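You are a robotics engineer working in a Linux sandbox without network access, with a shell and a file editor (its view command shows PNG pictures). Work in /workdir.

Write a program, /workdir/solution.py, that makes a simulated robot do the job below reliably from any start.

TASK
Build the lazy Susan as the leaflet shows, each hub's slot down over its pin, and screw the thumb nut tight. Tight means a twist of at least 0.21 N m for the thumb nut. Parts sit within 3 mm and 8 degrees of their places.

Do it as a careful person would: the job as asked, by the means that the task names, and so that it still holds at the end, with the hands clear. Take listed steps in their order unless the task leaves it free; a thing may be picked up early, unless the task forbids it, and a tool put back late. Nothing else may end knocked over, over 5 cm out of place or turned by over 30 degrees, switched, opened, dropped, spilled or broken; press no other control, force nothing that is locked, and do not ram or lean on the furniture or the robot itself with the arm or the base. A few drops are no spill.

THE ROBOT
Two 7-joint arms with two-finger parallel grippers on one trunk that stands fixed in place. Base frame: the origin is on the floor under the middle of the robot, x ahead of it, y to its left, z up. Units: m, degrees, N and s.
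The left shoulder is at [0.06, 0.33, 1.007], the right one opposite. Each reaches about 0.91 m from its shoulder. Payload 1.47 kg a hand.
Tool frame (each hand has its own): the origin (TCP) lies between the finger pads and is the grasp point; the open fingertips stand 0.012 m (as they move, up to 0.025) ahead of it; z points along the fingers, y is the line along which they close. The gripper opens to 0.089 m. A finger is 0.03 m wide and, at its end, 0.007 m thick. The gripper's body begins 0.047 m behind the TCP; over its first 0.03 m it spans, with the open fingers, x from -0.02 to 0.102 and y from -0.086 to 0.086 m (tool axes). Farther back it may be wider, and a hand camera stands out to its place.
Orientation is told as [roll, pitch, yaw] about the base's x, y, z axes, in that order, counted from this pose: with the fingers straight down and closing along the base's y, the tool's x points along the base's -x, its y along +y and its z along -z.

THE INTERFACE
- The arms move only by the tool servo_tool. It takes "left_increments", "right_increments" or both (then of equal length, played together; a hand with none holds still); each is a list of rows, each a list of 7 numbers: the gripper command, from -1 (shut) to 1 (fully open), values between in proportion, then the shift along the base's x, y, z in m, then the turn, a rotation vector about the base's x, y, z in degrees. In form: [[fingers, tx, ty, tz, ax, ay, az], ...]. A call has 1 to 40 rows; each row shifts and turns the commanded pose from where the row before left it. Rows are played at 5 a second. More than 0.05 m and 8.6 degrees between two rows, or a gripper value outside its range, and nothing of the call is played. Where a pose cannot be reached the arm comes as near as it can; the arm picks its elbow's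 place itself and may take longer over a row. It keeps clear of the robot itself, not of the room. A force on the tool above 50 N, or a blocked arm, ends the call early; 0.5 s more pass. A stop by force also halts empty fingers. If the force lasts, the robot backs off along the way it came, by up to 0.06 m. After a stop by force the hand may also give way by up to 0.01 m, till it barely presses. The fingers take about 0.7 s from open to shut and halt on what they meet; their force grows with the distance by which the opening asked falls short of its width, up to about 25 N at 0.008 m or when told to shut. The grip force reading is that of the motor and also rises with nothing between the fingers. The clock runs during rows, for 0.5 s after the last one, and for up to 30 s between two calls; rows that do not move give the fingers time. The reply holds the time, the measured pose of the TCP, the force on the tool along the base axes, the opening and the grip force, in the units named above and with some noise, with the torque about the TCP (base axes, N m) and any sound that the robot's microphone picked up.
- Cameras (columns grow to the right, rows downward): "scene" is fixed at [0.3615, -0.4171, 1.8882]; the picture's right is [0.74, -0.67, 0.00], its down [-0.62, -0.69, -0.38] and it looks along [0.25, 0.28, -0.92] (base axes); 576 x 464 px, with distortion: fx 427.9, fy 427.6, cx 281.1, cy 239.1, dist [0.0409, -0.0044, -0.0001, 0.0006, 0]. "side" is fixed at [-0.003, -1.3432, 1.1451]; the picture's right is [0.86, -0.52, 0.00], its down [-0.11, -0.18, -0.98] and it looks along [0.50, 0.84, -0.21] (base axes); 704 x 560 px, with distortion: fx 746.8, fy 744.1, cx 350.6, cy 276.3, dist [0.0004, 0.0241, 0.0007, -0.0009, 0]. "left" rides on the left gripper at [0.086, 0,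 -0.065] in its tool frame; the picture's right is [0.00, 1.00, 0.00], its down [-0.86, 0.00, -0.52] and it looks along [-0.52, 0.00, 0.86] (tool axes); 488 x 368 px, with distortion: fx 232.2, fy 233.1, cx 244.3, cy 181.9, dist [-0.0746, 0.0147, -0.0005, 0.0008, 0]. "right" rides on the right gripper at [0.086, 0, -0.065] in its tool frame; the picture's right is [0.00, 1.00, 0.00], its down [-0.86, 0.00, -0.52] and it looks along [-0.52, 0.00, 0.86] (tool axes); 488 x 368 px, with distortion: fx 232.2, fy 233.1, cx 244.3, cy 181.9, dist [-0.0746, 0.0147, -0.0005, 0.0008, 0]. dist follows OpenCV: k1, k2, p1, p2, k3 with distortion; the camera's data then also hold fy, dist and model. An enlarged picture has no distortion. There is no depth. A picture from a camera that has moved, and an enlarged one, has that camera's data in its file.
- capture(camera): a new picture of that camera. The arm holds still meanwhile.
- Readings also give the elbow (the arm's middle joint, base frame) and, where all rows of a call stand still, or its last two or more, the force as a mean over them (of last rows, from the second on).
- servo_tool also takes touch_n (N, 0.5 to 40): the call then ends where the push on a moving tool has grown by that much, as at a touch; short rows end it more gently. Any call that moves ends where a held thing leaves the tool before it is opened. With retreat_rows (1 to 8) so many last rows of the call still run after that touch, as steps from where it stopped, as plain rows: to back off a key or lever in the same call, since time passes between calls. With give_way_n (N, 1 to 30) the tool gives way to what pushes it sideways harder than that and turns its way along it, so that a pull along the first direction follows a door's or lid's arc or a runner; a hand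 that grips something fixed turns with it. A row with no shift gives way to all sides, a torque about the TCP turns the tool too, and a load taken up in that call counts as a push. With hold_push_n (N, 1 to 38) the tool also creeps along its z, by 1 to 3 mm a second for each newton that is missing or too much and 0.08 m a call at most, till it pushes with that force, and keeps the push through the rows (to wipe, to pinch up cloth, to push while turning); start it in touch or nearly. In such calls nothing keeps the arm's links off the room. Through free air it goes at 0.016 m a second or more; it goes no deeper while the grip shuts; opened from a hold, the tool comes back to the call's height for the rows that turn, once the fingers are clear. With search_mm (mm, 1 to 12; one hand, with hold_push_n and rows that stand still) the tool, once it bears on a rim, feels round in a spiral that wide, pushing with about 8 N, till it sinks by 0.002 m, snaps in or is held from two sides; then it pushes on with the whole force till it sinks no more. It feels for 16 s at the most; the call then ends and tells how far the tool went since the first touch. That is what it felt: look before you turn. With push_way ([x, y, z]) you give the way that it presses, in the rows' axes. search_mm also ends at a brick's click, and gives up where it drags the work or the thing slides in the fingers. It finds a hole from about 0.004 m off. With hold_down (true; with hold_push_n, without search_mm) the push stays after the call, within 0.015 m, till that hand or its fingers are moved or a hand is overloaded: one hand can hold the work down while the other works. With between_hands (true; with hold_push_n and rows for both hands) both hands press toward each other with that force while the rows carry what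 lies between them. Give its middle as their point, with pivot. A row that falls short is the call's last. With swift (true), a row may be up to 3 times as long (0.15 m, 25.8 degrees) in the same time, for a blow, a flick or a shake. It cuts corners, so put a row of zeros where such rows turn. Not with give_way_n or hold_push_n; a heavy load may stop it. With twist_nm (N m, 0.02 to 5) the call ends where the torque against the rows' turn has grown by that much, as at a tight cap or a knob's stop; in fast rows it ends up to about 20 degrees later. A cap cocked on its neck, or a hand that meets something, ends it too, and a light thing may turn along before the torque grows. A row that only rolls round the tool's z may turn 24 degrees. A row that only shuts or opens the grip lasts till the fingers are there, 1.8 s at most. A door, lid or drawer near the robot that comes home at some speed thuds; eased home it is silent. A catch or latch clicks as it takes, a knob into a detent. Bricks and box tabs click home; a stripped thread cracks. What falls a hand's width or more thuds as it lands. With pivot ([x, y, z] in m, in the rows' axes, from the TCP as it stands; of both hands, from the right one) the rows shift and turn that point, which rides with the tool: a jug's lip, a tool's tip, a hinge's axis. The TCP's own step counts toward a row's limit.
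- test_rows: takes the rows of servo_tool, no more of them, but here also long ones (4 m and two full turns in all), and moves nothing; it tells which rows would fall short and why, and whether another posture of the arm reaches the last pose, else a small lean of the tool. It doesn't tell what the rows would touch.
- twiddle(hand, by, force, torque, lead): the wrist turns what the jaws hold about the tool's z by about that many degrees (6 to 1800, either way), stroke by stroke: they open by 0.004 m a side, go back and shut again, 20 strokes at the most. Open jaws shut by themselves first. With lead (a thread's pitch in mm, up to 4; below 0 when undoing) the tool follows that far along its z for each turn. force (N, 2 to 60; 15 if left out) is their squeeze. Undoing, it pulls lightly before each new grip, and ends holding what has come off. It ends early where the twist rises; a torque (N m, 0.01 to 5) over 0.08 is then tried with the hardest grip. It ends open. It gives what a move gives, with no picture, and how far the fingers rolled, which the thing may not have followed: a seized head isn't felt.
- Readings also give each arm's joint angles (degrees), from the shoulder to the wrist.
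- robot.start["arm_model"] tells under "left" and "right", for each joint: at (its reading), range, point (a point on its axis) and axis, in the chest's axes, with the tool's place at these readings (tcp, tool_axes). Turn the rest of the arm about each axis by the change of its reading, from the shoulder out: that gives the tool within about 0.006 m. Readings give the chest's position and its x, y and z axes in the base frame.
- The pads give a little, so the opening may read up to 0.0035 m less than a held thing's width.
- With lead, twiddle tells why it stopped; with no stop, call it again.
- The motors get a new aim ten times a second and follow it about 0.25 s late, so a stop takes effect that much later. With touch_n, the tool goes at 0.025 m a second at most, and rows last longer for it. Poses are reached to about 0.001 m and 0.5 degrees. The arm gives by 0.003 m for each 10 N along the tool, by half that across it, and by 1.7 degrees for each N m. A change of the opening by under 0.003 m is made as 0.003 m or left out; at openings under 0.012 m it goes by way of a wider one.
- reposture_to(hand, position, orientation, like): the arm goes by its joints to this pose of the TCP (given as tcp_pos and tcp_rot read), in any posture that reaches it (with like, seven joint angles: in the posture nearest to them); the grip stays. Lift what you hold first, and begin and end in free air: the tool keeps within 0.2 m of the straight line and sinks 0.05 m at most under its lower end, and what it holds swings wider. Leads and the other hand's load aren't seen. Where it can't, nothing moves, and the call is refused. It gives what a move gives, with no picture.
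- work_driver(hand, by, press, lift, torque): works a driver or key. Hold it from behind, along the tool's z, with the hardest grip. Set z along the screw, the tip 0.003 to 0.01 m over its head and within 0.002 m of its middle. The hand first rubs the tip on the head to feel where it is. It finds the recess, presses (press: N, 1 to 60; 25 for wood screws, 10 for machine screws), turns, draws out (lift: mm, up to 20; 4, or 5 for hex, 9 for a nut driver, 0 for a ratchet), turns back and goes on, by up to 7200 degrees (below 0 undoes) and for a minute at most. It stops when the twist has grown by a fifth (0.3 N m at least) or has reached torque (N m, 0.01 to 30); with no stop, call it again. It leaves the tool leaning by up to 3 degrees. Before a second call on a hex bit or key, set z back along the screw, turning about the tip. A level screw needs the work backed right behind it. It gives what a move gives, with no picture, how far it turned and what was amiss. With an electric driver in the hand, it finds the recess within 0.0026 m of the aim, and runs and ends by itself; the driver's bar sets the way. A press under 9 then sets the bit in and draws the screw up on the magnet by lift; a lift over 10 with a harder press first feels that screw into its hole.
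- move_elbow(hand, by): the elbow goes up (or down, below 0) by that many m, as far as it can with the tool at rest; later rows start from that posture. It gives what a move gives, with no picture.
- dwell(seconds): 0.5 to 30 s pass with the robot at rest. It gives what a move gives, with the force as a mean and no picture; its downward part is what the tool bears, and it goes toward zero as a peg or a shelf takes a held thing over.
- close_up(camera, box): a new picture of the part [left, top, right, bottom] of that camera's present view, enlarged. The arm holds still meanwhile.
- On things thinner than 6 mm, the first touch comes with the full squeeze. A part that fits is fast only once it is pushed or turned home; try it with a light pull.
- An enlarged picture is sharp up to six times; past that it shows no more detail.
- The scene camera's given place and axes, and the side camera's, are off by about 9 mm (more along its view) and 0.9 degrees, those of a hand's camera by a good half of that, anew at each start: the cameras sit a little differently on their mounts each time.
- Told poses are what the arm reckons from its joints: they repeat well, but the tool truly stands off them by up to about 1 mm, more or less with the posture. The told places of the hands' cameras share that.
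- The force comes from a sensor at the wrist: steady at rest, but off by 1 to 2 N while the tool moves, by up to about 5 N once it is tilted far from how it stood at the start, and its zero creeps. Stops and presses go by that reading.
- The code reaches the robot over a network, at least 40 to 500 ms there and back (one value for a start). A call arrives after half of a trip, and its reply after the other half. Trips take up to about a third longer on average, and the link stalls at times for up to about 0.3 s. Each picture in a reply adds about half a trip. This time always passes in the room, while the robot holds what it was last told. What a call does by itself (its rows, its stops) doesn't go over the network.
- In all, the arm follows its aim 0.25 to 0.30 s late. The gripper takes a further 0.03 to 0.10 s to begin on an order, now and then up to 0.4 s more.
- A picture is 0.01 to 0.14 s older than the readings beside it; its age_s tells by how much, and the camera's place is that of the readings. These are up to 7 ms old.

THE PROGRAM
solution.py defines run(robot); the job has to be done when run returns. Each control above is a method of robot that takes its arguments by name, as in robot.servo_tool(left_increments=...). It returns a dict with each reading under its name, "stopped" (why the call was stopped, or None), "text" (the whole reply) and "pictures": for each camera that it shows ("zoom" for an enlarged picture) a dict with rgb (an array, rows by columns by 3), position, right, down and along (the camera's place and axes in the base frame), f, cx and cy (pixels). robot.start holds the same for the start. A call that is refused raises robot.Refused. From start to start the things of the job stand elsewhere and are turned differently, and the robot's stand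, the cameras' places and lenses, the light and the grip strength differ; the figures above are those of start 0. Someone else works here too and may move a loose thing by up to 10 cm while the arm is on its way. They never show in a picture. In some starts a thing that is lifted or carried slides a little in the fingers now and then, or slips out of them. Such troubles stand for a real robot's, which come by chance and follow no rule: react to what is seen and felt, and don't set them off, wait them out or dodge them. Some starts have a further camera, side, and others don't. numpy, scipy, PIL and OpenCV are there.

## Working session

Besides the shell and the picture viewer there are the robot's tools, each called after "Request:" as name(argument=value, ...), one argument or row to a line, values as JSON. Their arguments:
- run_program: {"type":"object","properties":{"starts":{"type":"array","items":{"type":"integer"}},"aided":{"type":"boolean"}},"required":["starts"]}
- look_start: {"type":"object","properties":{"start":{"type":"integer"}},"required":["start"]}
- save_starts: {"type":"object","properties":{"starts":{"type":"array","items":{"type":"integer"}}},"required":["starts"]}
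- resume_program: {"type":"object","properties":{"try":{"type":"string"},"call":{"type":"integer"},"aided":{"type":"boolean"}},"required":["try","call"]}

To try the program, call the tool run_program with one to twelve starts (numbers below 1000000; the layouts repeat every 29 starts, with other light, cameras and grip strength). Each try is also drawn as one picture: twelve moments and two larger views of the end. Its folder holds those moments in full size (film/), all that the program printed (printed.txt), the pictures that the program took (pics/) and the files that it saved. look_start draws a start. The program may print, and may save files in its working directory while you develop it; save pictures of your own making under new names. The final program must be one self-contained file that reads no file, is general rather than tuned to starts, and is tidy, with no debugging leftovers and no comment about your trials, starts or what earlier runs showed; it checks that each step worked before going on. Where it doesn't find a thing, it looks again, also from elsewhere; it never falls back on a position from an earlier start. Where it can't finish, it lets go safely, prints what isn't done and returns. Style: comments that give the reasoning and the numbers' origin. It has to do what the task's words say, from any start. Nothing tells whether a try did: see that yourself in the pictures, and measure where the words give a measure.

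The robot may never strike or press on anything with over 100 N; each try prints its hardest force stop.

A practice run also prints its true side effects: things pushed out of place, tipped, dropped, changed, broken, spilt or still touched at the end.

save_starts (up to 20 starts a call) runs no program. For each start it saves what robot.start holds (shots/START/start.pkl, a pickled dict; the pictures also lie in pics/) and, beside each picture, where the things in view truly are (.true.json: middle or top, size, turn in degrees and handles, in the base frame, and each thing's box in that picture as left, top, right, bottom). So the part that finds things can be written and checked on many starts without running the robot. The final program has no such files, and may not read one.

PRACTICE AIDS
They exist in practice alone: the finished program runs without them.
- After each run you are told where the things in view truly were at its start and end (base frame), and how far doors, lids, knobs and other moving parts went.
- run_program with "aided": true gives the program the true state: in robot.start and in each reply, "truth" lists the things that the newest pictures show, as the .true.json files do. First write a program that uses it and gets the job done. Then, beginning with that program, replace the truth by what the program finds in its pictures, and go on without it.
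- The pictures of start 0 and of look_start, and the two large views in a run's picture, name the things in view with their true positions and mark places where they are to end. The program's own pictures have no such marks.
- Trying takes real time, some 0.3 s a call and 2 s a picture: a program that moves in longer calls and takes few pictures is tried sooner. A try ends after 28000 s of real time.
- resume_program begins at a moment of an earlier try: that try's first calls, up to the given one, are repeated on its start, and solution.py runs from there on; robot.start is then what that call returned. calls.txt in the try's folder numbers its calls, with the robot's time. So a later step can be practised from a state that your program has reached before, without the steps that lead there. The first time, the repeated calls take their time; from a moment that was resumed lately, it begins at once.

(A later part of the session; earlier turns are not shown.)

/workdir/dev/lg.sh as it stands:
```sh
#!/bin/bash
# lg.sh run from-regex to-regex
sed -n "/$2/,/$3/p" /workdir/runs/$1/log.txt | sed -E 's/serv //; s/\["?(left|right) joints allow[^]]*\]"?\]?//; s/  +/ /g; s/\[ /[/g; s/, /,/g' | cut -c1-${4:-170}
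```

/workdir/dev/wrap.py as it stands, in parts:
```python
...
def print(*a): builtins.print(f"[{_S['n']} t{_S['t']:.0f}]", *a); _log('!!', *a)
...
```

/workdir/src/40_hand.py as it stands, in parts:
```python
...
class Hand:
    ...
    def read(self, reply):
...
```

```bash
cd /workdir && dev/lg.sh 040_start25 172 262 170
```

```text
86 t204 l 8 [0.7172 0.0716 0.7792] az-15 F [0.1,0.0,0.0] M -0.05 o 0.0167 [24 55 3 105 17 -41 -10] touch 
87 t205 l 3 [0.7173 0.0721 0.7792] az-14 F [-0.1,0.0,0.6] M -0.04 o 0.0061 [24 55 3 105 18 -41 -10] 
88 t207 l 4 [0.7172 0.0721 0.7927] az-14 F [-0.1,0.0,-0.3] M -0.04 o 0.0061 [24 53 3 106 18 -40 -10] 
89 t210 l 9 [0.6625 -0.0811 0.8457] az-25 F [0.1,0.0,-0.1] M -0.06 o 0.0061 [22 59 26 99 22 -54 22] 
90 t212 l 3 [0.663 -0.0806 0.8158] az-25 F [-0.1,0.0,-0.2] M -0.05 o 0.0061 [23 63 26 97 20 -55 23] 
91 t215 r 10 [0.651 -0.1851 0.8155] az45 F [-1.1,-0.1,0.9] M -0.07 o 0.0887 [-13 47 7 115 -63 -48 15] 
92 zoom l pin[0.679,-0.098,0.802]y-91t90 base[0.729,-0.099,0.761]y-91t0
93 zoom r pin[0.679,-0.098,0.802]y-91t90 base[0.729,-0.099,0.761]y-91t0
 ~ locate_pin_at_hole V92 -> ([0.7297 -0.0992 0.8022] -1.913 [0.6799 -0.0981 0.8017] R[-37.9 84.3 -40.3] 0.760)
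94 t218 l 4 [0.6737 -0.0816 0.8169] az-25 F [-0.1,-0.1,-0.1] M -0.03 o 0.0061 [23 64 25 94 20 -53 23] 
95 t219 l 3 [0.6745 -0.0809 0.8165] az-25 F [-0.2,0.1,-0.2] M -0.05 o 0.0061 [23 64 25 94 20 -53 23] 
96 zoom l pin[0.691,-0.098,0.802]y-91t90 base[0.729,-0.099,0.761]y-91t0
97 zoom r pin[0.691,-0.098,0.802]y-91t90 base[0.729,-0.099,0.761]y-91t0
 ~ locate_pin_at_hole V96 -> ([0.7296 -0.0994 0.802 ] -1.917 [0.6915 -0.0981 0.8023] R[-38.1 84.9 -40.2] 0.893)
98 t222 l 3 [0.6741 -0.0822 0.8165] az-24 F [0.2,-0.3,-0.3] M -0.03 o 0.0061 [24 64 25 93 21 -53 22] 
99 t224 l 3 [0.6737 -0.0812 0.8164] az-24 F [-0.4,-0.3,-0.1] M 0.0 o 0.0061 [23 65 25 93 20 -54 23] 
100 t227 l 11 [0.6901 -0.082 0.8164] az-24 F [0.0,-0.3,-0.5] M -0.02 o 0.0061 [24 66 24 90 20 -52 22] touch 
101 t228 l 3 [0.69 -0.082 0.8165] az-24 F [-0.2,-0.1,-0.3] M -0.03 o 0.018 [24 66 24 90 20 -52 22] 
102 t230 l 4 [0.6495 -0.081 0.8162] az-24 F [0.2,0.0,0.0] M -0.07 o 0.018 [24 63 26 98 21 -58 23] 
103 t232 l 3 [0.6499 -0.0818 0.8459] az-24 F [-0.1,-0.2,-0.2] M -0.03 o 0.0887 [24 58 26 101 24 -56 22] 
104 t235 l 11 [0.6911 0.0363 0.8208] az-50 F [0.0,0.0,-0.2] M -0.04 o 0.0887 [-5 55 19 100 -58 -34 15] 
105 t238 r 8 [0.6384 -0.0972 0.8103] az-1 F [-0.2,-1.0,0.5] M 0.14 o 0.05 [35 45 3 118 47 -49 -16] 
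106 zoom r pin[0.707,-0.1,0.801]y-90t94 base[0.729,-0.099,0.761]y-91t0
107 zoom l pin[0.707,-0.1,0.801]y-90t94 base[0.729,-0.099,0.761]y-91t0
 ~ locate_pin_in_hole (V106 V107) -> ([0.7293 -0.0986 0.8019] [0.7071 -0.099 0.8004] R[-2. 85. 2.2] 0.714)
108 t241 r 3 [0.6604 -0.0973 0.805 ] az-2 F [-0.5,-1.5,0.5] M 0.22 o 0.0201 [35 51 2 113 44 -54 -14] 
109 t242 r 3 [0.6661 -0.0973 0.8038] az-1 F [-0.2,-0.7,0.6] M 0.1 o 0.0201 [35 52 1 112 43 -53 -14] 
110 t244 r 3 [0.6674 -0.0975 0.8048] az-1 F [-0.4,-0.8,0.7] M 0.11 o 0.0201 [34 52 1 112 43 -52 -13] 
111 t245 r 3 [0.6659 -0.0971 0.8036] az-1 F [0.1,-0.8,0.0] M 0.11 o 0.0201 [35 52 1 112 44 -53 -14] 
112 t247 r 3 [0.666 -0.097 0.8037] az-1 F [0.1,-0.7,0.2] M 0.13 o 0.0061 [35 52 1 112 44 -53 -14] 
113 t248 r 3 [0.6669 -0.0975 0.8085] az-1 F [-0.3,-0.8,0.3] M 0.11 o 0.0061 [35 48 1 112 48 -46 -18] 
114 t252 r 13 [0.6885 -0.0974 0.8078] az-1 F [-0.3,-0.8,0.5] M 0.12 o 0.0061 [35 50 0 107 48 -43 -19] touch 
115 t253 r 3 [0.6884 -0.0975 0.8078] az-1 F [-0.2,-0.8,0.6] M 0.11 o 0.018 [35 50 0 108 48 -43 -19] 
116 t255 r 3 [0.6683 -0.0968 0.8087] az-1 F [0.1,-0.8,0.6] M 0.12 o 0.018 [35 48 1 112 48 -45 -18] 
117 t257 r 3 [0.6399 -0.0972 0.8087] az-1 F [-0.4,-1.0,0.5] M 0.13 o 0.05 [36 46 2 118 47 -49 -16] 
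118 zoom l pin[0.729,-0.098,0.802]y-91t90 base[0.729,-0.099,0.761]y-91t0
 ~ locate_pin_in_hole (V118) -> ([0.7294 -0.0991 0.8019] [0.7295 -0.0991 0.8016] R[0.6 89.8 -0.6] 0.939)
== fit the lower hub
119 t261 l 11 [0.5502 0.3202 0.8896] az-0 F [0.2,-0.2,0.0] M -0.02 o 0.0887 [3 14 0 159 2 -54 0] 
120 t264 r 9 [0.5136 -0.3233 0.8354] az1 F [-0.8,-1.1,0.7] M 0.15 o 0.0598 [6 28 -6 162 -1 -70 3] 
 ~ map 121 hub(0.599,-0.324;0.99) collar(0.639,-0.403;0.89) pin(0.636,-0.250;0.88) ring(0.557,-0.411;0.83) shelf(0.839,-0.417;0.93)
122 zoom r hub[0.6,-0.324,0.751]y-114t0 ring[0.557,-0.411,0.744]y-85t0
 ~ locate_lying V122 hub -> ([0.5992 -0.3232 0.74 ] 1.000)
 ~ locate_notch V122 -> (-24.689 0.424)
123 t269 r 4 [0.5866 -0.3218 0.8096] az-5 F [-0.7,-1.0,0.4] M 0.15 o 0.0598 [10 36 -4 146 10 -62 3] 
124 zoom r hub[0.6,-0.324,0.751]y-114t0 pin[0.638,-0.251,0.757]y-92t90
 ~ locate_lying V124 hub -> ([0.5995 -0.3233 0.74 ] 1.000)
125 t271 r 3 [0.5879 -0.3226 0.7964] az-5 F [-0.2,-1.0,0.7] M 0.13 o 0.0598 [9 39 -4 145 10 -64 4] 
126 t274 r 9 [0.588 -0.3223 0.7694] az-5 F [-0.3,-0.9,0.6] M 0.13 o 0.0598 [9 45 -4 142 9 -67 4] touch 
127 t276 r 3 [0.588 -0.3223 0.7695] az-5 F [-0.3,-1.0,0.5] M 0.14 o 0.0432 [9 45 -4 142 9 -67 4] 
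128 t278 r 6 [0.588 -0.3223 0.8142] az-5 F [-0.2,-1.0,0.0] M 0.13 o 0.0432 [10 35 -4 147 10 -62 3] 
129 t282 r 11 [0.6522 -0.1261 1.0719] az19 F [-0.6,-1.2,0.1] M 0.1 o 0.0432 [20 3 1 128 10 -12 -9] 
130 zoom r hub[0.663,-0.123,1.053]y-91t0 pole[0.729,-0.099,0.892]y89t0
 ~ locate_held V130 hub -> ([0.6631 -0.1224 1.0414] R[0.3 0.1 -1.1] 0.900)
131 zoom r hub[0.662,-0.122,1.054]y-91t0 pole[0.729,-0.099,0.892]y89t0
 ~ locate_pole_top V131 -> ([0.7292 -0.0983 1.0068] 0.947)
132 t285 r 4 [0.7183 -0.1018 1.0694] az19 F [-0.8,-0.8,0.2] M 0.08 o 0.0432 [22 15 -1 113 10 -8 -8] 
133 t286 r 3 [0.7194 -0.1014 1.0622] az18 F [-0.9,-0.7,0.7] M 0.06 o 0.0432 [23 16 -3 113 10 -8 -8] 
134 t291 r 18 [0.7195 -0.1014 1.0181] az18 F [-0.4,-0.6,0.3] M 0.07 o 0.0432 [20 20 1 115 9 -15 -8] touch 
135 t300 r 40 [0.7191 -0.1016 0.8257] az18 F [-3.0,-1.6,4.9] M 0.04 o 0.0432 [16 46 5 112 4 -38 -6] touch 
136 t301 r 2 [0.7192 -0.1016 0.8257] az18 F [-2.9,-1.4,5.0] M 0.02 o 0.0432 [16 46 5 112 4 -39 -6] touch 
137 t303 r 3 [0.7191 -0.1017 0.8258] az18 F [-0.7,-0.6,0.7] M 0.06 o 0.0592 [16 46 5 112 4 -39 -6] 
138 t304 r 3 [0.7147 -0.1032 0.8516] az18 F [-0.8,-0.4,0.8] M 0.02 o 0.0592 [16 42 5 115 4 -37 -6] 
139 t306 r 2 [0.7148 -0.1032 0.8516] az18 F [-0.8,-0.4,0.8] M 0.02 o 0.0592 [16 42 5 115 4 -37 -6] 
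140 t308 r 3 [0.7148 -0.1032 0.8516] az18 F [-0.9,-0.1,0.7] M -0.01 o 0.0241 [16 42 5 115 4 -37 -6] 
141 t309 r 5 [0.7162 -0.1026 0.8431] az18 F [-1.0,-0.5,1.2] M 0.03 o 0.0245 [16 43 5 114 4 -38 -6] touch ['stopped in row 4 (right hand): the force on the tool changed by
 ~ over hub 0.0
142 t311 r 4 [0.6596 -0.1219 0.8734] az18 F [-0.7,-0.4,0.7] M 0.03 o 0.0241 [15 32 5 129 4 -42 -5] 
== fit the lower ring
143 t314 r 11 [0.5493 -0.439 0.8897] az0 F [-0.3,-0.6,0.7] M 0.09 o 0.0241 [-19 17 -8 154 -31 -53 8] 
144 t317 l 6 [0.5005 0.2028 0.8352] az-16 F [-0.1,-0.2,0.1] M -0.03 o 0.0598 [10 27 6 161 1 -68 -3] 
 ~ map 145 hub(0.572,0.109;0.99) plate(0.569,0.360;0.98) ring(0.584,0.179;0.97) shelf(0.761,0.234;0.98)
146 zoom l ring[0.584,0.179,0.744]y-87t0 collar[0.552,0.25,0.747]y-89t0
 ~ locate_lying V146 ring -> ([0.584 0.1783 0.74 ] 1.000)
147 t323 l 5 [0.5725 0.182 0.7921] az-16 F [-0.1,-0.3,-0.2] M -0.01 o 0.0568 [11 40 5 144 1 -64 -4] 
148 zoom l ring[0.584,0.179,0.744]y-87t0 hub[0.573,0.109,0.751]y-90t0
 ~ locate_lying V148 ring -> ([0.5839 0.1784 0.74 ] 0.900)
149 t325 l 3 [0.5725 0.1811 0.779 ] az-16 F [0.2,0.1,-0.1] M -0.07 o 0.0568 [11 43 5 143 1 -66 -4] 
150 t327 l 6 [0.5735 0.1818 0.7662] az-16 F [0.0,-0.1,-0.1] M -0.04 o 0.0568 [11 46 5 141 0 -67 -4] touch 
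151 t329 l 3 [0.5734 0.1818 0.7663] az-16 F [0.1,-0.1,0.3] M -0.04 o 0.0411 [11 46 5 141 0 -67 -4] 
152 t331 l 6 [0.573 0.1818 0.811 ] az-16 F [0.1,-0.1,-0.3] M -0.05 o 0.0411 [11 36 6 146 1 -62 -4] 
153 t335 l 12 [0.6608 -0.0538 1.0684] az-33 F [0.1,0.0,-0.3] M -0.06 o 0.0411 [36 18 -1 108 17 -7 -15] 
154 zoom l ring[0.671,-0.06,1.046]y-103t0 pole[0.729,-0.099,0.892]y89t0
 ~ locate_held V154 ring -> ([0.6705 -0.0599 1.0431] R[-0. -0.3 -16.2] 1.000)
155 zoom l ring[0.671,-0.06,1.046]y-103t0 pole[0.729,-0.099,0.892]y89t0
 ~ locate_pole_top V155 -> ([0.7297 -0.0993 1.0071] 0.947)
156 t338 l 4 [0.7197 -0.0931 1.0647] az-33 F [0.2,0.0,-0.4] M -0.08 o 0.0411 [38 32 -4 89 15 0 -12] 
157 t339 l 3 [0.7206 -0.0934 1.0582] az-33 F [0.2,-0.2,0.1] M -0.04 o 0.0411 [37 32 -4 89 15 -1 -13] 
158 t344 l 18 [0.7209 -0.0932 1.0116] az-33 F [-0.1,-0.1,-0.2] M -0.04 o 0.0411 [34 36 0 91 15 -7 -14] touch 
159 t352 l 37 [0.7209 -0.0935 0.845 ] az-33 F [-2.1,0.7,4.3] M -0.03 o 0.0411 [29 55 8 89 10 -25 -14] touch 
160 t354 l 3 [0.7206 -0.0933 0.845 ] az-33 F [0.1,-0.1,0.2] M -0.05 o 0.0571 [28 55 8 89 10 -25 -14] 
161 t356 l 3 [0.717 -0.0919 0.8587] az-32 F [0.2,-0.3,0.1] M -0.04 o 0.0571 [29 52 8 91 10 -24 -14] 
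162 t357 l 2 [0.717 -0.0919 0.8586] az-32 F [-0.1,-0.4,0.1] M -0.01 o 0.0571 [29 52 8 91 10 -24 -14] 
163 t358 move l 0 [0.7171 -0.0919 0.8587] az-32 F [0.1,-0.4,0.0] M -0.02 o 0.0571 [29 52 8 91 10 -24 -14] ['left hand out of reach,approached as far as the arm can: row 1
164 t360 l 3 [0.7173 -0.0907 0.8633] az-33 F [0.1,-0.3,0.0] M -0.02 o 0.0571 [28 52 8 92 10 -24 -14] 
165 t361 l 3 [0.7173 -0.0907 0.8632] az-33 F [0.1,-0.4,-0.1] M -0.02 o 0.0241 [28 52 8 92 10 -24 -14] 
166 t363 l 6 [0.7175 -0.0914 0.8522] az-33 F [-0.2,0.0,0.7] M -0.06 o 0.0241 [28 54 8 91 9 -25 -14] touch ['stopped in row 5 (left hand): the force on the tool changed by
 ~ over ring 1.2
167 t365 l 4 [0.6665 -0.059 0.881 ] az-33 F [0.2,-0.6,-0.1] M -0.01 o 0.0241 [26 41 11 109 9 -31 -13] 
== fit the lower shelf
168 t368 l 7 [0.6605 -0.055 1.0672] az-32 F [0.2,-0.2,-0.2] M -0.05 o 0.05 [36 18 -1 108 16 -7 -14] 
169 zoom l pole[0.729,-0.099,0.892]y89t0 ring[0.729,-0.099,0.822]y-103t0
 ~ locate_pole_top V169 -> ([0.7294 -0.0991 1.0071] 0.974)
170 t372 l 12 [0.6766 0.2461 0.8352] az-8 F [-0.1,-0.3,0.2] M -0.02 o 0.0598 [3 37 6 130 1 -47 -4] 
 ~ map 171 shelf(0.764,0.235;0.95)
172 zoom l shelf[0.764,0.237,0.755]y-90t0 collar[0.552,0.25,0.747]y-89t0
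 ~ locate_lying V172 shelf -> ([0.7646 0.2371 0.74 ] 0.988)
173 t377 l 4 [0.7529 0.2387 0.8232] az-7 F [-0.2,-0.4,0.0] M 0.0 o 0.05 [4 47 5 112 2 -39 -5] 
174 zoom l shelf[0.764,0.237,0.755]y-90t0 collar[0.552,0.25,0.747]y-89t0
 ~ locate_lying V174 shelf -> ([0.7642 0.2373 0.74 ] 0.938)
175 t379 l 3 [0.7515 0.2382 0.8106] az-7 F [0.1,-0.2,0.4] M -0.03 o 0.05 [4 49 5 111 2 -40 -5] 
176 t382 l 11 [0.7516 0.2393 0.7754] az-7 F [0.1,-0.4,0.0] M -0.01 o 0.05 [4 54 5 108 2 -43 -5] touch 
177 t384 l 3 [0.7514 0.2396 0.7756] az-8 F [0.1,-0.2,0.3] M 0.03 o 0.0337 [4 54 5 108 2 -43 -5] 
178 t386 l 6 [0.7513 0.2393 0.8202] az-8 F [0.2,-0.5,-2.6] M 0.0 o 0.0333 [4 47 5 112 2 -39 -5] 
179 t390 l 8 [0.5504 0.3206 0.8897] az0 F [0.1,-0.4,-2.5] M 0.0 o 0.0333 [0 14 3 159 4 -53 -2] 
180 t391 move l 0 [0.5505 0.3204 0.8896] az0 F [0.4,-0.1,-2.4] M -0.04 o 0.0333 [0 14 3 159 4 -53 -2] ['left hand out of reach,approached as far as the arm can: row 1']
181 t395 l 11 [0.6946 0.0978 1.092 ] az0 F [0.1,-0.3,-2.7] M -0.02 o 0.0326 [26 27 14 79 113 -40 -104] 
182 t398 l 7 [0.659 -0.0545 1.0928] az-33 F [0.3,-0.4,-2.6] M -0.03 o 0.0326 [11 32 42 73 125 -29 -140] 
183 t399 l 3 [0.6604 -0.0546 1.0779] az-33 F [0.3,-0.5,-2.1] M -0.03 o 0.0326 [13 31 39 76 123 -26 -136] 
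184 zoom l shelf[0.671,-0.061,1.055]y-110t0 pole[0.729,-0.099,0.892]y89t0
 ~ locate_held V184 shelf -> ([0.6711 -0.0612 1.0416] R[0.4 0.4 -25.2] 0.936)
185 t402 l 4 [0.7135 -0.0881 1.0772] az-33 F [0.3,-0.3,-2.4] M -0.04 o 0.0326 [24 59 51 27 121 -44 -161] ['left hand out of reach,approached as far as the arm can: row 2 
186 t404 l 2 [0.7132 -0.0892 1.0766] az-33 F [0.3,-0.4,-2.6] M -0.03 o 0.0326 [24 58 50 27 121 -43 -161] 
187 t405 move l 0 [0.7133 -0.0892 1.0765] az-33 F [0.1,-0.1,-2.7] M -0.05 o 0.0326 [24 58 50 27 121 -43 -161] ['left hand out of reach,approached as far as the arm can: r
188 t406 l 3 [0.7133 -0.0891 1.0766] az-33 F [0.3,-0.5,-2.7] M -0.04 o 0.0326 [24 58 50 28 121 -43 -161] ['left hand out of reach,approached as far as the arm can: row 1 
189 t408 l 2 [0.7133 -0.0892 1.0767] az-33 F [0.1,-0.1,-2.4] M -0.07 o 0.0326 [24 58 50 28 121 -43 -161] 
190 t409 move l 0 [0.7133 -0.0892 1.0767] az-33 F [0.2,-0.1,-2.7] M -0.07 o 0.0326 [24 58 50 28 121 -43 -161] ['left hand out of reach,approached as far as the arm can: r
191 t410 l 3 [0.7133 -0.0892 1.0767] az-33 F [0.0,-0.4,-2.8] M -0.01 o 0.0326 [24 58 50 28 121 -43 -161] ['left hand out of reach,approached as far as the arm can: row 1 
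192 t411 l 2 [0.7133 -0.0892 1.0767] az-33 F [0.1,-0.4,-2.6] M -0.03 o 0.0326 [24 58 50 28 121 -43 -161] 
193 t412 move l 0 [0.7133 -0.0892 1.0767] az-33 F [0.1,-0.4,-2.5] M -0.02 o 0.0326 [24 58 50 28 121 -43 -161] ['left hand out of reach,approached as far as the arm can: r
!! fit the lower shelf: the left arm does not reach [0.72 -0.09 1.08]
194 t415 l 3 [0.7131 -0.0894 1.0794] az-33 F [0.0,-0.3,-2.6] M -0.03 o 0.0326 [24 59 52 27 120 -44 -161] ['left hand out of reach,approached as far as the arm can: row 1 
195 t416 l 2 [0.7132 -0.0892 1.0793] az-33 F [0.2,-0.4,-2.8] M -0.03 o 0.0326 [24 59 52 27 120 -44 -161] 
196 t417 move l 0 [0.7132 -0.0893 1.0793] az-33 F [0.0,-0.5,-2.5] M -0.01 o 0.0326 [24 59 52 27 120 -44 -161] ['left hand out of reach,approached as far as the arm can: r
197 t418 l 3 [0.7129 -0.089 1.0807] az-33 F [0.1,-0.3,-2.4] M -0.05 o 0.0326 [24 59 52 27 119 -44 -161] ['left hand out of reach,approached as far as the arm can: row 1 (
198 t420 l 2 [0.7133 -0.0886 1.0809] az-33 F [0.2,-0.2,-2.6] M -0.05 o 0.0326 [24 59 53 27 119 -44 -161] 
199 t421 move l 0 [0.7133 -0.0886 1.0809] az-33 F [0.1,-0.2,-2.4] M -0.04 o 0.0326 [24 59 53 27 119 -44 -161] ['left hand out of reach,approached as far as the arm can: r
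200 t422 l 3 [0.713 -0.0884 1.0822] az-33 F [-0.2,0.0,-2.5] M -0.06 o 0.0326 [24 59 54 27 118 -44 -161] ['left hand out of reach,approached as far as the arm can: row 1 (
201 t423 l 2 [0.7129 -0.0883 1.0822] az-33 F [0.2,-0.2,-2.6] M -0.06 o 0.0326 [24 59 54 27 118 -44 -161] 
202 t424 move l 0 [0.7129 -0.0883 1.0822] az-33 F [0.2,-0.2,-2.5] M -0.06 o 0.0326 [24 59 54 27 118 -44 -161] ['left hand out of reach,approached as far as the arm can: r
!! fit the lower shelf: the left arm does not reach [0.71 -0.09 1.09]
203 t428 l 7 [0.6943 0.0976 1.0971] az-7 F [0.1,0.0,-2.4] M -0.05 o 0.0326 [13 23 27 85 110 -34 -106] 
204 t431 l 11 [0.75 0.2396 0.8059] az-7 F [0.0,-0.3,-2.6] M -0.02 o 0.0326 [-12 53 28 110 13 -42 -30] 
205 t435 l 14 [0.7523 0.2401 0.7771] az-7 F [-0.1,-0.4,0.2] M 0.04 o 0.0326 [-11 58 27 107 11 -44 -30] touch ['stopped in row 13 (left hand): the force on the tool change
206 t436 l 3 [0.7523 0.2401 0.7771] az-7 F [0.2,0.0,0.2] M -0.06 o 0.0456 [-11 58 27 107 11 -44 -30] 
207 t438 l 4 [0.7526 0.2397 0.8218] az-7 F [0.3,-0.4,0.2] M -0.01 o 0.0456 [-11 51 27 111 14 -41 -29] 
208 t441 l 9 [0.5196 0.1407 0.8898] az-10 F [0.2,-0.2,0.1] M -0.04 o 0.0 [-4 17 42 153 39 -51 -22] 
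210 t444 l 7 [0.5501 0.3195 0.8895] az-0 F [0.2,-0.3,0.0] M -0.03 o 0.0 [-28 17 34 159 10 -54 -11] 
211 t449 l 13 [0.6599 -0.0542 1.0654] az-33 F [0.1,-0.5,0.1] M -0.01 o 0.0496 [47 20 -9 104 51 -4 -46] 
212 zoom l pole[0.729,-0.099,0.892]y89t0 ring[0.729,-0.099,0.822]y-103t0
 ~ locate_pole_top V212 -> ([0.7296 -0.0993 1.0071] 0.961)
213 t453 l 11 [0.6806 0.2164 0.8349] az12 F [0.2,-0.4,0.1] M 0.0 o 0.0595 [16 43 12 116 50 -51 -25] 
< truncated lines 153-354 >
....0605 [27 31 -31 167 -5 -74 17] 
 ~ map 452 plate(0.567,0.361;0.98)
453 zoom l plate[0.568,0.361,0.746]y-107t0 ring[0.729,-0.099,0.822]y-103t0
 ~ locate_lying V453 plate -> ([0.5685 0.3606 0.74 ] 1.000)
454 t924 l 5 [0.5587 0.3598 0.7957] az3 F [0.0,-0.5,0.1] M 0.01 o 0.0694 [23 43 -27 150 -5 -70 20] 
455 zoom l plate[0.568,0.361,0.746]y-107t0 pin[0.73,-0.099,0.801]y-91t90
 ~ locate_lying V455 plate -> ([0.5686 0.3608 0.74 ] 1.000)
456 t926 l 3 [0.5579 0.3597 0.7824] az3 F [0.0,-0.4,-0.2] M 0.0 o 0.0694 [22 46 -26 149 -4 -71 21] 
457 t928 l 7 [0.559 0.3604 0.7657] az3 F [0.1,-0.5,0.0] M 0.0 o 0.0694 [22 50 -26 147 -4 -73 22] touch 
458 t930 l 3 [0.559 0.3604 0.7658] az3 F [0.2,-0.4,0.0] M 0.01 o 0.053 [22 50 -26 147 -4 -73 22] 
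459 t933 l 6 [0.5589 0.3603 0.8102] az3 F [0.3,-0.4,-0.4] M 0.0 o 0.053 [24 39 -29 151 -6 -67 20] 
460 t935 l 3 [0.5585 0.3604 0.8407] az3 F [0.4,-0.1,-0.5] M -0.04 o 0.053 [25 31 -31 154 -8 -63 18] 
461 t937 l 15 [0.591 0.2313 0.912 ] az-8 F [0.0,-0.4,-0.2] M -0.02 o 0.0 [38 16 -28 150 -1 -44 9] ['heard: thud','stopped in row 5 (left hand): the held thing left the to
!! fit the pivot plate: the plate slipped out of the fingers
462 t939 l 5 [0.5276 0.2732 0.8906] az-30 F [0.1,-0.1,0.0] M -0.04 o 0.0 [14 20 -32 152 -54 -61 17] 
 ~ map 463 plate(0.585,0.297;0.96)
464 t943 l 5 [0.5067 0.3307 0.8344] az-24 F [-0.3,-0.4,0.0] M -0.01 o 0.0598 [8 34 -32 154 -47 -75 10] 
 ~ map 465 plate(0.585,0.297;0.99)
466 zoom l plate[0.585,0.297,0.746]y-99t0 ring[0.729,-0.099,0.822]y-103t0
 ~ locate_lying V466 plate -> ([0.5851 0.2965 0.74 ] 0.988)
467 t948 l 5 [0.5754 0.2965 0.7958] az-4 F [0.2,-0.2,-0.1] M -0.04 o 0.0694 [21 41 -18 147 -4 -67 14] 
468 zoom l plate[0.585,0.297,0.746]y-99t0 pin[0.73,-0.099,0.801]y-91t90
 ~ locate_lying V468 plate -> ([0.5854 0.2967 0.74 ] 1.000)
469 t950 l 3 [0.5752 0.298 0.7824] az-4 F [0.3,-0.4,-0.2] M -0.01 o 0.0694 [20 44 -18 146 -3 -69 14] 
470 t952 l 7 [0.5751 0.2976 0.7664] az-4 F [0.2,-0.5,-0.1] M 0.01 o 0.0694 [20 48 -17 144 -2 -70 14] touch 
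471 t954 l 3 [0.575 0.2976 0.7665] az-4 F [-0.1,-0.2,-0.2] M -0.02 o 0.0537 [20 48 -17 144 -2 -70 14] 
472 t956 l 6 [0.5749 0.2975 0.8107] az-4 F [0.1,-0.3,-0.7] M -0.03 o 0.0537 [21 37 -19 149 -4 -65 13] 
473 t960 l 13 [0.6115 -0.0236 1.069 ] az-33 F [0.1,-0.5,-0.6] M -0.02 o 0.0537 [34 8 -2 122 -4 -10 4] 
474 t962 l 4 [0.6615 -0.0555 1.0678] az-33 F [-0.2,-0.3,-0.4] M -0.02 o 0.0537 [32 18 0 108 -4 -7 4] 
475 zoom l plate[0.671,-0.061,1.048]y-128t0 collar[0.729,-0.099,0.978]y-112t0
 ~ locate_held V475 plate -> ([0.6702 -0.0619 1.0415] R[0. 0.2 -28.9] 0.911)
476 zoom l plate[0.671,-0.061,1.048]y-128t0 collar[0.729,-0.099,0.978]y-112t0
 ~ locate_pole_top V476 -> ([0.7295 -0.0993 1.0071] 0.921)
477 t965 l 4 [0.7205 -0.0936 1.066 ] az-33 F [0.2,-0.6,-0.5] M -0.02 o 0.0537 [31 32 1 89 -4 0 3] 
478 t966 l 3 [0.7211 -0.0933 1.0599] az-33 F [0.2,-0.2,-0.6] M -0.05 o 0.0537 [31 32 1 89 -4 -1 3] 
479 t970 l 13 [0.7207 -0.0939 1.0335] az-33 F [0.0,-0.4,0.5] M -0.02 o 0.0537 [32 34 0 91 -4 -5 3] touch ['stopped in row 13 (left hand): the force on the tool changed by
480 t971 l 3 [0.7208 -0.0939 1.0335] az-33 F [0.1,-0.4,-0.1] M -0.02 o 0.0697 [32 34 0 91 -4 -5 3] 
481 t973 l 3 [0.7176 -0.0915 1.0559] az-33 F [0.0,-0.5,-0.1] M -0.01 o 0.0697 [32 32 1 91 -4 -3 3] 
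482 t975 l 3 [0.7176 -0.0915 1.0558] az-33 F [0.0,-0.2,-0.2] M -0.05 o 0.0245 [32 32 1 91 -4 -3 3] 
483 t976 l 6 [0.7169 -0.0915 1.0448] az-33 F [-0.1,-0.3,1.0] M -0.04 o 0.0245 [32 32 0 92 -4 -4 3] touch ['stopped in row 5 (left hand): the force on the tool changed by 
 ~ over plate 1.1
484 t978 l 4 [0.6665 -0.0592 1.0744] az-33 F [0.2,-0.4,-0.2] M -0.03 o 0.0245 [32 19 0 107 -4 -6 4] 
== screw the thumb nut tight
485 t982 l 13 [0.5494 0.3202 0.8897] az0 F [0.0,-0.3,0.2] M -0.01 o 0.0245 [30 16 -29 159 -3 -54 9] 
486 t985 r 6 [0.4742 -0.5151 0.8356] az-24 F [0.1,-1.0,0.0] M 0.12 o 0.0598 [-10 28 -15 162 -3 -69 8] 
 ~ map 487 nut(0.554,-0.551;0.82)
488 zoom r nut[0.553,-0.552,0.747]y-125t0 ring[0.729,-0.099,0.822]y-103t0
 ~ locate_lying V488 nut -> ([0.5532 -0.5513 0.74 ] 0.762)
489 t989 r 5 [0.5414 -0.5465 0.8017] az-24 F [0.5,-0.9,0.0] M 0.09 o 0.0473 [-12 39 -13 146 -2 -64 9] 
490 zoom r nut[0.553,-0.552,0.747]y-125t0 pin[0.73,-0.099,0.801]y-91t90
 ~ locate_lying V490 nut -> ([0.5535 -0.5513 0.74 ] 0.848)
491 t991 r 3 [0.5414 -0.5456 0.7888] az-25 F [0.4,-1.1,-0.1] M 0.12 o 0.0473 [-12 42 -13 145 -2 -66 9] 
492 t993 r 8 [0.5414 -0.5459 0.7688] az-25 F [0.6,-1.1,0.0] M 0.09 o 0.0473 [-12 46 -12 142 -1 -68 10] touch 
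493 t995 r 3 [0.5414 -0.5459 0.7688] az-25 F [0.5,-1.2,-0.1] M 0.12 o 0.0313 [-12 46 -12 142 -1 -68 10] 
494 t997 r 6 [0.5416 -0.546 0.8133] az-25 F [0.2,-1.3,-0.2] M 0.14 o 0.0313 [-11 36 -14 147 -2 -62 8] 
495 t1001 r 6 [0.5496 -0.4403 0.8903] az-0 F [0.0,-0.9,-0.3] M 0.12 o 0.0313 [-14 17 -12 154 -31 -53 9] 
496 t1002 move r 0 [0.5496 -0.4403 0.8902] az-0 F [0.0,-0.8,-0.2] M 0.11 o 0.0313 [-14 17 -12 154 -31 -53 9] ['right hand out of reach,approached as far as the arm can: r
497 t1006 r 11 [0.7813 -0.2919 1.0855] az19 F [-0.4,-0.5,-0.1] M 0.05 o 0.0313 [-2 37 -14 61 -123 -38 121] 
498 t1008 r 8 [0.6509 -0.1265 1.0702] az19 F [-0.5,-0.7,-0.1] M 0.09 o 0.0313 [28 8 -20 106 -124 -12 122] 
499 t1010 r 6 [0.6696 -0.1566 1.0704] az44 F [-0.8,0.2,0.1] M -0.08 o 0.0313 [-22 25 25 89 -122 -36 94] 
500 zoom r nut[0.679,-0.148,1.049]y-57t0 plate[0.729,-0.099,1.013]y-128t0
 ~ locate_held V500 nut -> ([0.6799 -0.147 1.0393] R[0.2 -0.2 68.3] 0.904)
501 zoom r nut[0.679,-0.148,1.049]y-57t0 plate[0.729,-0.099,1.013]y-128t0
 ~ locate_pole_top V501 -> ([0.7295 -0.0988 1.0067] 0.802)
502 t1014 r 4 [0.7192 -0.1087 1.0711] az44 F [-0.8,0.3,-0.1] M -0.09 o 0.0313 [-5 36 13 67 -132 -38 110] 
503 t1015 r 3 [0.7202 -0.1078 1.064 ] az44 F [-0.5,-0.1,0.0] M -0.02 o 0.0313 [-4 37 13 67 -132 -38 110] 
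504 t1018 r 15 [0.72 -0.1075 1.0554] az44 F [-1.0,0.3,-0.5] M -0.1 o 0.0313 [-6 37 14 69 -130 -36 107] touch ['stopped in row 10 (right hand): the force on the tool chang
505 t1022 r 9 [0.7166 -0.0968 1.0551] az-6 F [-0.7,-2.0,0.3] M 0.1 o 0.0313 [67 68 -100 71 -105 -46 175] 
506 t1024 r 3 [0.7168 -0.0963 1.0552] az-6 F [0.0,-1.1,0.1] M 0.14 o 0.0473 [67 68 -100 71 -105 -46 176] 
507 t1025 r 4 [0.657 -0.0898 1.0854] az-6 F [0.0,-0.5,0.0] M 0.07 o 0.0473 [80 65 -106 84 -108 -47 172] 
508 t1029 r 12 [0.7082 -0.1433 1.0507] az64 F [-0.5,1.0,0.1] M -0.11 o 0.0445 [19 64 -54 62 -50 -91 74] 
509 t1032 r 6 [0.7248 -0.1091 1.0514] az64 F [-0.5,1.0,0.1] M -0.11 o 0.0445 [17 67 -52 52 -50 -84 78] 
510 t1033 r 4 [0.7255 -0.1075 1.0513] az65 F [-0.8,0.8,0.0] M -0.14 o 0.0445 [16 68 -51 50 -50 -84 79] 
511 t1035 r 3 [0.7255 -0.1075 1.0514] az65 F [-0.6,0.8,0.2] M -0.11 o 0.0313 [16 68 -51 50 -50 -84 79] 
512 t1040 r 16 [0.7205 -0.094 1.051 ] az-26 F [0.6,-2.3,-2.4] M 0.16 o 0.0313 [89 81 -90 103 18 14 64] 
513 t1042 r 3 [0.7209 -0.0938 1.0521] az-26 F [0.8,-1.4,0.0] M 0.14 o 0.0432 [89 81 -90 103 18 14 64] 
514 t1046 r 15 [0.725 -0.1079 1.0505] az64 F [-0.6,0.9,0.1] M -0.12 o 0.0432 [16 65 -47 54 -53 -83 77] 
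515 t1048 r 3 [0.725 -0.108 1.0506] az64 F [-0.6,0.7,0.2] M -0.1 o 0.0313 [16 65 -47 54 -53 -83 77] 
516 t1052 r 16 [0.721 -0.0952 1.05 ] az-26 F [0.3,-1.9,-0.3] M 0.06 o 0.0313 [89 85 -91 102 28 15 58] 
517 t1054 r 3 [0.7207 -0.0943 1.051 ] az-26 F [1.0,-1.1,-0.1] M 0.08 o 0.0432 [89 85 -92 102 28 15 58] 
518 t1058 r 15 [0.7251 -0.1076 1.0505] az64 F [-0.8,0.9,0.4] M -0.14 o 0.0432 [14 63 -40 54 -59 -81 74] 
519 t1060 r 3 [0.7252 -0.1079 1.0509] az64 F [-0.6,0.8,2.8] M -0.11 o 0.0313 [13 64 -40 52 -59 -81 75] 
520 t1064 r 16 [0.7209 -0.095 1.0506] az-26 F [0.0,-1.9,0.0] M 0.06 o 0.0313 [89 89 -94 101 38 18 51] 
521 t1066 r 3 [0.7209 -0.095 1.0506] az-26 F [0.4,-0.8,0.1] M 0.08 o 0.0432 [89 89 -94 101 38 18 51] 
522 t1070 r 15 [0.7247 -0.1074 1.0506] az64 F [-0.8,1.1,0.3] M -0.16 o 0.0432 [12 62 -34 54 -64 -79 73] 
523 t1071 r 3 [0.7247 -0.1074 1.0507] az64 F [-0.7,1.0,0.4] M -0.16 o 0.0313 [12 62 -34 54 -64 -79 73] 
524 t1076 r 16 [0.7207 -0.0945 1.0498] az-26 F [0.6,-1.5,-0.4] M 0.05 o 0.0309 [88 95 -97 100 52 21 42] 
525 t1078 r 3 [0.7207 -0.095 1.0507] az-26 F [0.8,-1.3,-0.2] M 0.12 o 0.0428 [88 95 -97 100 52 21 42] 
526 t1082 r 15 [0.7246 -0.1074 1.0498] az64 F [-0.9,1.1,0.5] M -0.17 o 0.0428 [7 59 -22 56 -72 -74 70] 
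527 t1084 r 3 [0.7246 -0.1073 1.0498] az64 F [-1.0,1.0,0.9] M -0.19 o 0.0309 [7 59 -22 56 -72 -74 70] 
528 t1089 r 16 [0.72 -0.094 1.0486] az-26 F [0.1,-1.7,-0.3] M 0.08 o 0.0309 [86 102 -102 98 63 28 37] 
529 t1092 r 3 [0.72 -0.0936 1.0495] az-26 F [0.5,-1.0,0.2] M 0.11 o 0.0428 [86 102 -103 98 63 27 37] 
530 t1096 r 15 [0.7253 -0.1082 1.0502] az64 F [-0.7,1.0,0.2] M -0.15 o 0.0428 [59 73 -90 102 154 106 -96] 
531 t1098 r 3 [0.7253 -0.1081 1.0501] az64 F [-1.1,1.0,0.5] M -0.15 o 0.0309 [59 73 -90 102 154 106 -96] 
532 t1102 r 16 [0.721 -0.0953 1.0497] az-26 F [0.2,-1.5,-0.2] M 0.12 o 0.0309 [60 66 -49 52 134 -48 -79] 
533 t1103 r 3 [0.7211 -0.0953 1.0497] az-26 F [0.6,-1.0,-0.4] M 0.1 o 0.0428 [60 66 -49 52 134 -48 -79] 
534 t1107 r 15 [0.7251 -0.107 1.0497] az64 F [-0.7,1.1,0.3] M -0.15 o 0.0428 [59 70 -88 102 151 104 -98] 
535 t1109 r 3 [0.725 -0.1068 1.0496] az64 F [-1.2,0.9,0.3] M -0.15 o 0.0309 [59 70 -88 102 151 104 -98] 
536 t1113 r 16 [0.7205 -0.0944 1.0498] az-26 F [0.1,-1.4,-0.1] M 0.15 o 0.0309 [61 67 -52 51 139 -47 -82] 
537 t1115 r 3 [0.7205 -0.0944 1.0498] az-26 F [0.1,-1.0,-0.2] M 0.13 o 0.0428 [61 67 -52 51 139 -47 -82] 
538 t1118 r 15 [0.7255 -0.1071 1.0488] az64 F [-0.7,0.6,-0.3] M -0.12 o 0.0428 [59 72 -89 102 153 105 -97] 
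539 t1120 r 3 [0.7254 -0.1071 1.0487] az64 F [-0.9,0.7,-0.1] M -0.13 o 0.0309 [59 72 -89 102 153 105 -97] 
540 t1124 r 16 [0.7204 -0.0944 1.0486] az-26 F [0.4,-2.1,-0.1] M 0.14 o 0.0309 [60 67 -49 51 135 -48 -80] 
541 t1126 r 3 [0.7204 -0.0944 1.0486] az-26 F [0.6,-1.2,-0.2] M 0.11 o 0.0428 [60 67 -49 51 135 -48 -80] 
542 t1130 r 15 [0.7254 -0.1077 1.0495] az64 F [-0.9,1.2,0.1] M -0.18 o 0.0428 [59 72 -89 102 152 105 -97] 
543 t1132 r 3 [0.7253 -0.1076 1.0495] az64 F [-1.3,1.2,0.1] M -0.19 o 0.0309 [59 72 -89 102 152 105 -97] 
544 t1136 r 16 [0.7206 -0.0946 1.0491] az-26 F [0.2,-1.7,-0.1] M 0.11 o 0.0309 [61 67 -52 52 137 -47 -80] 
545 t1137 r 3 [0.7206 -0.0946 1.0492] az-26 F [0.7,-1.3,-0.2] M 0.13 o 0.0428 [61 67 -52 52 137 -47 -80] 
546 t1141 r 15 [0.7254 -0.1078 1.0481] az64 F [-1.1,0.8,0.4] M -0.18 o 0.0428 [60 70 -88 102 151 104 -98] 
547 t1143 r 3 [0.7253 -0.1077 1.0482] az64 F [-1.3,0.7,0.1] M -0.18 o 0.0309 [60 70 -88 102 151 104 -98] 
548 t1147 r 16 [0.721 -0.0949 1.0479] az-26 F [-0.2,-1.2,-0.4] M 0.13 o 0.0309 [62 68 -53 52 139 -47 -82] 
549 t1148 r 3 [0.721 -0.0949 1.0478] az-26 F [0.4,-0.8,-0.4] M 0.08 o 0.0428 [62 68 -53 52 139 -47 -82] 
550 t1152 r 15 [0.7251 -0.1069 1.0489] az64 F [-0.7,0.8,0.4] M -0.13 o 0.0428 [60 72 -89 103 152 105 -97] 
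551 t1154 r 3 [0.725 -0.1067 1.049 ] az64 F [-0.6,0.7,0.3] M -0.11 o 0.0309 [60 72 -89 102 152 105 -97] 
552 t1158 r 16 [0.7204 -0.094 1.049 ] az-26 F [0.5,-1.1,0.4] M 0.11 o 0.0309 [61 67 -51 52 136 -48 -80] 
553 t1160 r 3 [0.7204 -0.094 1.0489] az-26 F [0.4,-1.0,0.2] M 0.11 o 0.0428 [61 67 -51 52 136 -48 -80] 
554 t1164 r 15 [0.7256 -0.1076 1.0484] az64 F [-1.0,0.2,0.2] M -0.13 o 0.0428 [60 71 -89 103 152 105 -97] 
555 t1165 r 3 [0.7255 -0.1076 1.0483] az64 F [-1.2,0.0,0.3] M -0.1 o 0.0309 [60 71 -89 103 152 105 -97] 
556 t1170 r 16 [0.7208 -0.0945 1.0482] az-26 F [0.5,-1.8,0.0] M 0.12 o 0.0309 [62 67 -52 52 138 -47 -81] 
557 t1171 r 3 [0.7209 -0.0944 1.0481] az-26 F [0.5,-1.1,-0.4] M 0.11 o 0.0428 [60 67 -51 51 138 -48 -82] 
558 t1175 r 15 [0.725 -0.108 1.0476] az64 F [-0.9,1.3,0.1] M -0.18 o 0.0428 [59 72 -89 102 153 105 -98] 
559 t1177 r 3 [0.725 -0.108 1.0476] az64 F [-1.0,1.2,0.1] M -0.16 o 0.0309 [59 72 -89 102 153 105 -98] 
560 t1181 r 16 [0.7205 -0.0949 1.0474] az-26 F [-0.2,-1.5,-0.4] M 0.17 o 0.0309 [62 67 -52 53 137 -47 -80] 
561 t1183 r 3 [0.7205 -0.0949 1.0473] az-26 F [0.5,-0.9,-0.3] M 0.09 o 0.0428 [62 67 -52 53 137 -47 -80] 
562 t1186 r 15 [0.7255 -0.1075 1.048 ] az64 F [-1.1,0.7,0.5] M -0.17 o 0.0428 [60 71 -89 102 152 105 -98] 
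563 t1188 r 3 [0.7254 -0.1075 1.048 ] az64 F [-1.2,0.6,0.7] M -0.14 o 0.0309 [60 71 -89 102 152 105 -98] 
564 t1192 r 16 [0.7208 -0.0944 1.0475] az-26 F [0.4,-1.9,0.1] M 0.09 o 0.0309 [62 68 -53 52 139 -47 -82] 
565 t1194 r 3 [0.7208 -0.0944 1.0475] az-26 F [0.7,-1.1,0.2] M 0.11 o 0.0428 [62 68 -53 52 139 -47 -81] 
566 t1198 r 15 [0.7254 -0.1076 1.0476] az64 F [-1.2,0.7,0.1] M -0.18 o 0.0428 [60 70 -88 102 150 104 -99] 
567 t1200 r 3 [0.7253 -0.1076 1.0475] az64 F [-1.4,0.5,0.1] M -0.15 o 0.0309 [59 70 -88 102 150 104 -99] 
568 t1204 r 16 [0.7207 -0.0945 1.0473] az-26 F [0.1,-1.6,0.1] M 0.13 o 0.0309 [62 68 -54 51 141 -47 -82] 
569 t1205 r 3 [0.7207 -0.0944 1.0472] az-26 F [0.5,-1.1,-0.3] M 0.12 o 0.0428 [62 68 -54 52 141 -47 -82] 
570 t1209 r 15 [0.7256 -0.1078 1.0465] az64 F [-0.8,0.8,0.4] M -0.14 o 0.0428 [59 71 -88 102 152 105 -98] 
571 t1211 r 3 [0.7255 -0.1077 1.0465] az64 F [-1.2,0.6,0.2] M -0.13 o 0.0309 [59 71 -88 102 152 105 -98] 
572 t1215 r 16 [0.721 -0.0945 1.0462] az-26 F [-0.3,-1.4,-0.3] M 0.13 o 0.0309 [61 67 -52 52 137 -47 -81] 
573 t1217 r 3 [0.7211 -0.0943 1.0462] az-26 F [0.5,-1.3,0.0] M 0.14 o 0.0428 [60 68 -51 50 137 -48 -81] 
574 t1221 r 15 [0.725 -0.1077 1.0466] az64 F [-1.1,0.5,0.4] M -0.15 o 0.0428 [59 70 -88 102 152 105 -98] 
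575 t1222 r 3 [0.725 -0.1077 1.0467] az64 F [-0.9,0.5,0.5] M -0.12 o 0.0309 [59 70 -88 102 152 105 -98] 
576 t1226 r 16 [0.7202 -0.0948 1.0463] az-26 F [0.4,-1.9,0.3] M 0.13 o 0.0309 [62 67 -52 53 138 -47 -81] 
577 t1228 r 3 [0.7202 -0.0949 1.0463] az-26 F [0.7,-0.7,-0.2] M 0.05 o 0.0428 [62 67 -52 53 138 -47 -81] 
578 t1232 r 15 [0.7259 -0.1072 1.0467] az64 F [-0.6,0.9,0.1] M -0.12 o 0.0428 [59 70 -88 102 152 105 -98] 
579 t1234 r 3 [0.7259 -0.1072 1.0467] az64 F [-0.7,0.6,0.3] M -0.08 o 0.0309 [59 71 -88 102 152 105 -98] 
580 t1238 r 16 [0.721 -0.0943 1.0464] az-26 F [-0.2,-2.1,-0.2] M 0.17 o 0.0309 [60 68 -52 50 138 -48 -82] 
581 t1239 r 3 [0.721 -0.0943 1.0463] az-26 F [0.4,-1.3,-0.2] M 0.14 o 0.0428 [60 68 -52 50 138 -48 -82] 
582 t1243 r 15 [0.7251 -0.1072 1.0454] az64 F [-1.0,0.6,0.7] M -0.15 o 0.0428 [60 71 -88 103 152 105 -98] 
583 t1245 r 3 [0.7253 -0.1079 1.0455] az64 F [-1.3,0.7,0.3] M -0.18 o 0.0309 [59 71 -88 102 152 105 -99] 
584 t1249 r 16 [0.7205 -0.0945 1.0451] az-26 F [-0.3,-1.4,0.4] M 0.13 o 0.0309 [61 68 -52 51 139 -48 -81] 
585 t1251 r 3 [0.7205 -0.0944 1.0451] az-26 F [0.6,-0.9,-0.1] M 0.08 o 0.0428 [61 68 -52 51 139 -48 -81] 
586 t1255 r 15 [0.7255 -0.1072 1.0463] az64 F [-1.3,0.9,0.2] M -0.2 o 0.0428 [59 72 -89 103 153 105 -97] 
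587 t1256 r 3 [0.7254 -0.1072 1.0463] az64 F [-1.2,0.5,0.3] M -0.14 o 0.0309 [59 72 -89 103 153 105 -97] 
588 t1261 r 16 [0.7209 -0.0941 1.0459] az-26 F [0.7,-1.1,-0.2] M 0.1 o 0.0309 [61 67 -51 52 137 -47 -80] 
589 t1262 r 3 [0.7209 -0.0942 1.0459] az-26 F [0.5,-1.2,-0.3] M 0.14 o 0.0428 [61 67 -51 52 137 -47 -80] 
```

```bash
cd /workdir && cat > dev/n.sh <<'EOF'
#!/bin/bash
# n.sh run from to [width] : log lines between two call numbers
awk -v a=$2 -v b=$3 '{ if ($1 ~ /^[0-9]+$/) n=$1; if (n>=a && n<=b) print }' /workdir/runs/$1/log.txt | sed -E 's/serv //; s/\["?(left|right) joints allow[^]]*\]"?\]?//; s/  +/ /g; s/\[ /[/g; s/, /,/g; s/F \[[^]]*\] M [-0-9.]+ //; s/stopped in row/stop/' | cut -c1-${4:-130} | head -60
EOF
chmod +x dev/n.sh; dev/n.sh 040_start21 368 380 | grep -v '^[0-9]* t'; echo; dev/n.sh 040_start27 98 114 | grep -v '^[0-9]* t'
python3 - <<'EOF'
import re,glob,pickle,numpy as np
rows=[]
for d in sorted(glob.glob('/workdir/runs/0[34]*_start*')):
    try: L=open(d+'/log.txt').read()
    except: continue
    true=[(float(a),float(b)) for a,b in re.findall(r'shelf\[([-0-9.]+), ([-0-9.]+), 0.755\]',L)]
    for x,y,s in re.findall(r'shelf\(([-0-9.]+),([-0-9.]+);([0-9.]+)\)',L):
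        if true: rows.append((float(s),min(np.hypot(float(x)-a,float(y)-b) for a,b in true)))
r=np.array(rows)
for lo,hi in zip([.55,.6,.65,.7,.75,.8,.85,.9],[.6,.65,.7,.75,.8,.85,.9,1.1]):
    e=r[(r[:,0]>=lo)&(r[:,0]<hi)&(r[:,1]<0.15),1]
    if len(e): print(lo,len(e),(np.percentile(e,[50,90,100])*1e3).round())
EOF
```

```text
369 zoom r nut[0.568,-0.577,0.747]y-91t0 ring[0.802,-0.107,0.822]y-83t0
 ~ locate_lying V369 nut -> ([0.5674 -0.5765 0.74 ] 0.800)
371 zoom r nut[0.58,-0.528,0.747]y-97t0 ring[0.802,-0.107,0.822]y-83t0
 ~ locate_lying V371 nut -> ([0.5734 -0.5676 0.74 ] 0.063)
!! screw the thumb nut tight: the nut is not where it was seen
 ~ map 373 nut(0.580,-0.528;0.84)
!! screw the thumb nut tight: the nut is not where it was seen
 ~ map 375 nut(0.580,-0.528;0.83)
376 zoom r nut[0.58,-0.528,0.747]y-97t0 ring[0.802,-0.107,0.822]y-83t0
 ~ locate_lying V376 nut -> ([0.5798 -0.5276 0.74 ] 0.775)
378 zoom r nut[0.58,-0.528,0.747]y-97t0 ring[0.802,-0.107,0.822]y-83t0
 ~ locate_lying V378 nut -> ([0.5798 -0.528 0.74 ] 0.887)

 ~ map 99 hub(0.580,-0.334;0.99) ring(0.569,-0.401;0.97) pin(0.634,-0.264;0.89) collar(0.572,-0.461;0.86) nut(0.545,-0.524;0.75) s
100 zoom r hub[0.581,-0.333,0.751]y-90t0 ring[0.57,-0.401,0.744]y-115t0
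 ~ locate_lying V100 hub -> ([0.5802 -0.3339 0.74 ] 1.000)
 ~ locate_notch V100 -> (0.088 0.418)
102 zoom r pin[0.636,-0.262,0.757]y-87t90 hub[0.573,-0.268,0.751]y-94t0
 ~ locate_lying V102 hub -> ([0.5745 -0.3264 0.74 ] 0.113)
!! fit the lower hub: the hub is not where it was seen
 ~ map 108 ring(0.569,-0.401;0.97) hub(0.572,-0.268;0.93) pin(0.635,-0.263;0.88) collar(0.572,-0.461;0.83) shelf(0.761,-0.441;0.99
!! fit the lower hub: the hub is not where it was seen
 ~ map 115 hub(0.572,-0.269;0.98) ring(0.570,-0.401;0.96) collar(0.572,-0.463;0.88) pin(0.634,-0.264;0.86) shelf(0.761,-0.438;0.77
0.55 10 [ 7. 40. 47.]
0.6 5 [ 6. 40. 41.]
0.65 7 [8. 8. 8.]
0.7 26 [ 6. 10. 25.]
0.75 27 [ 5. 12. 28.]
0.8 21 [ 6. 11. 13.]
0.85 22 [ 6. 15. 24.]
0.9 324 [ 3.  7. 22.]
```

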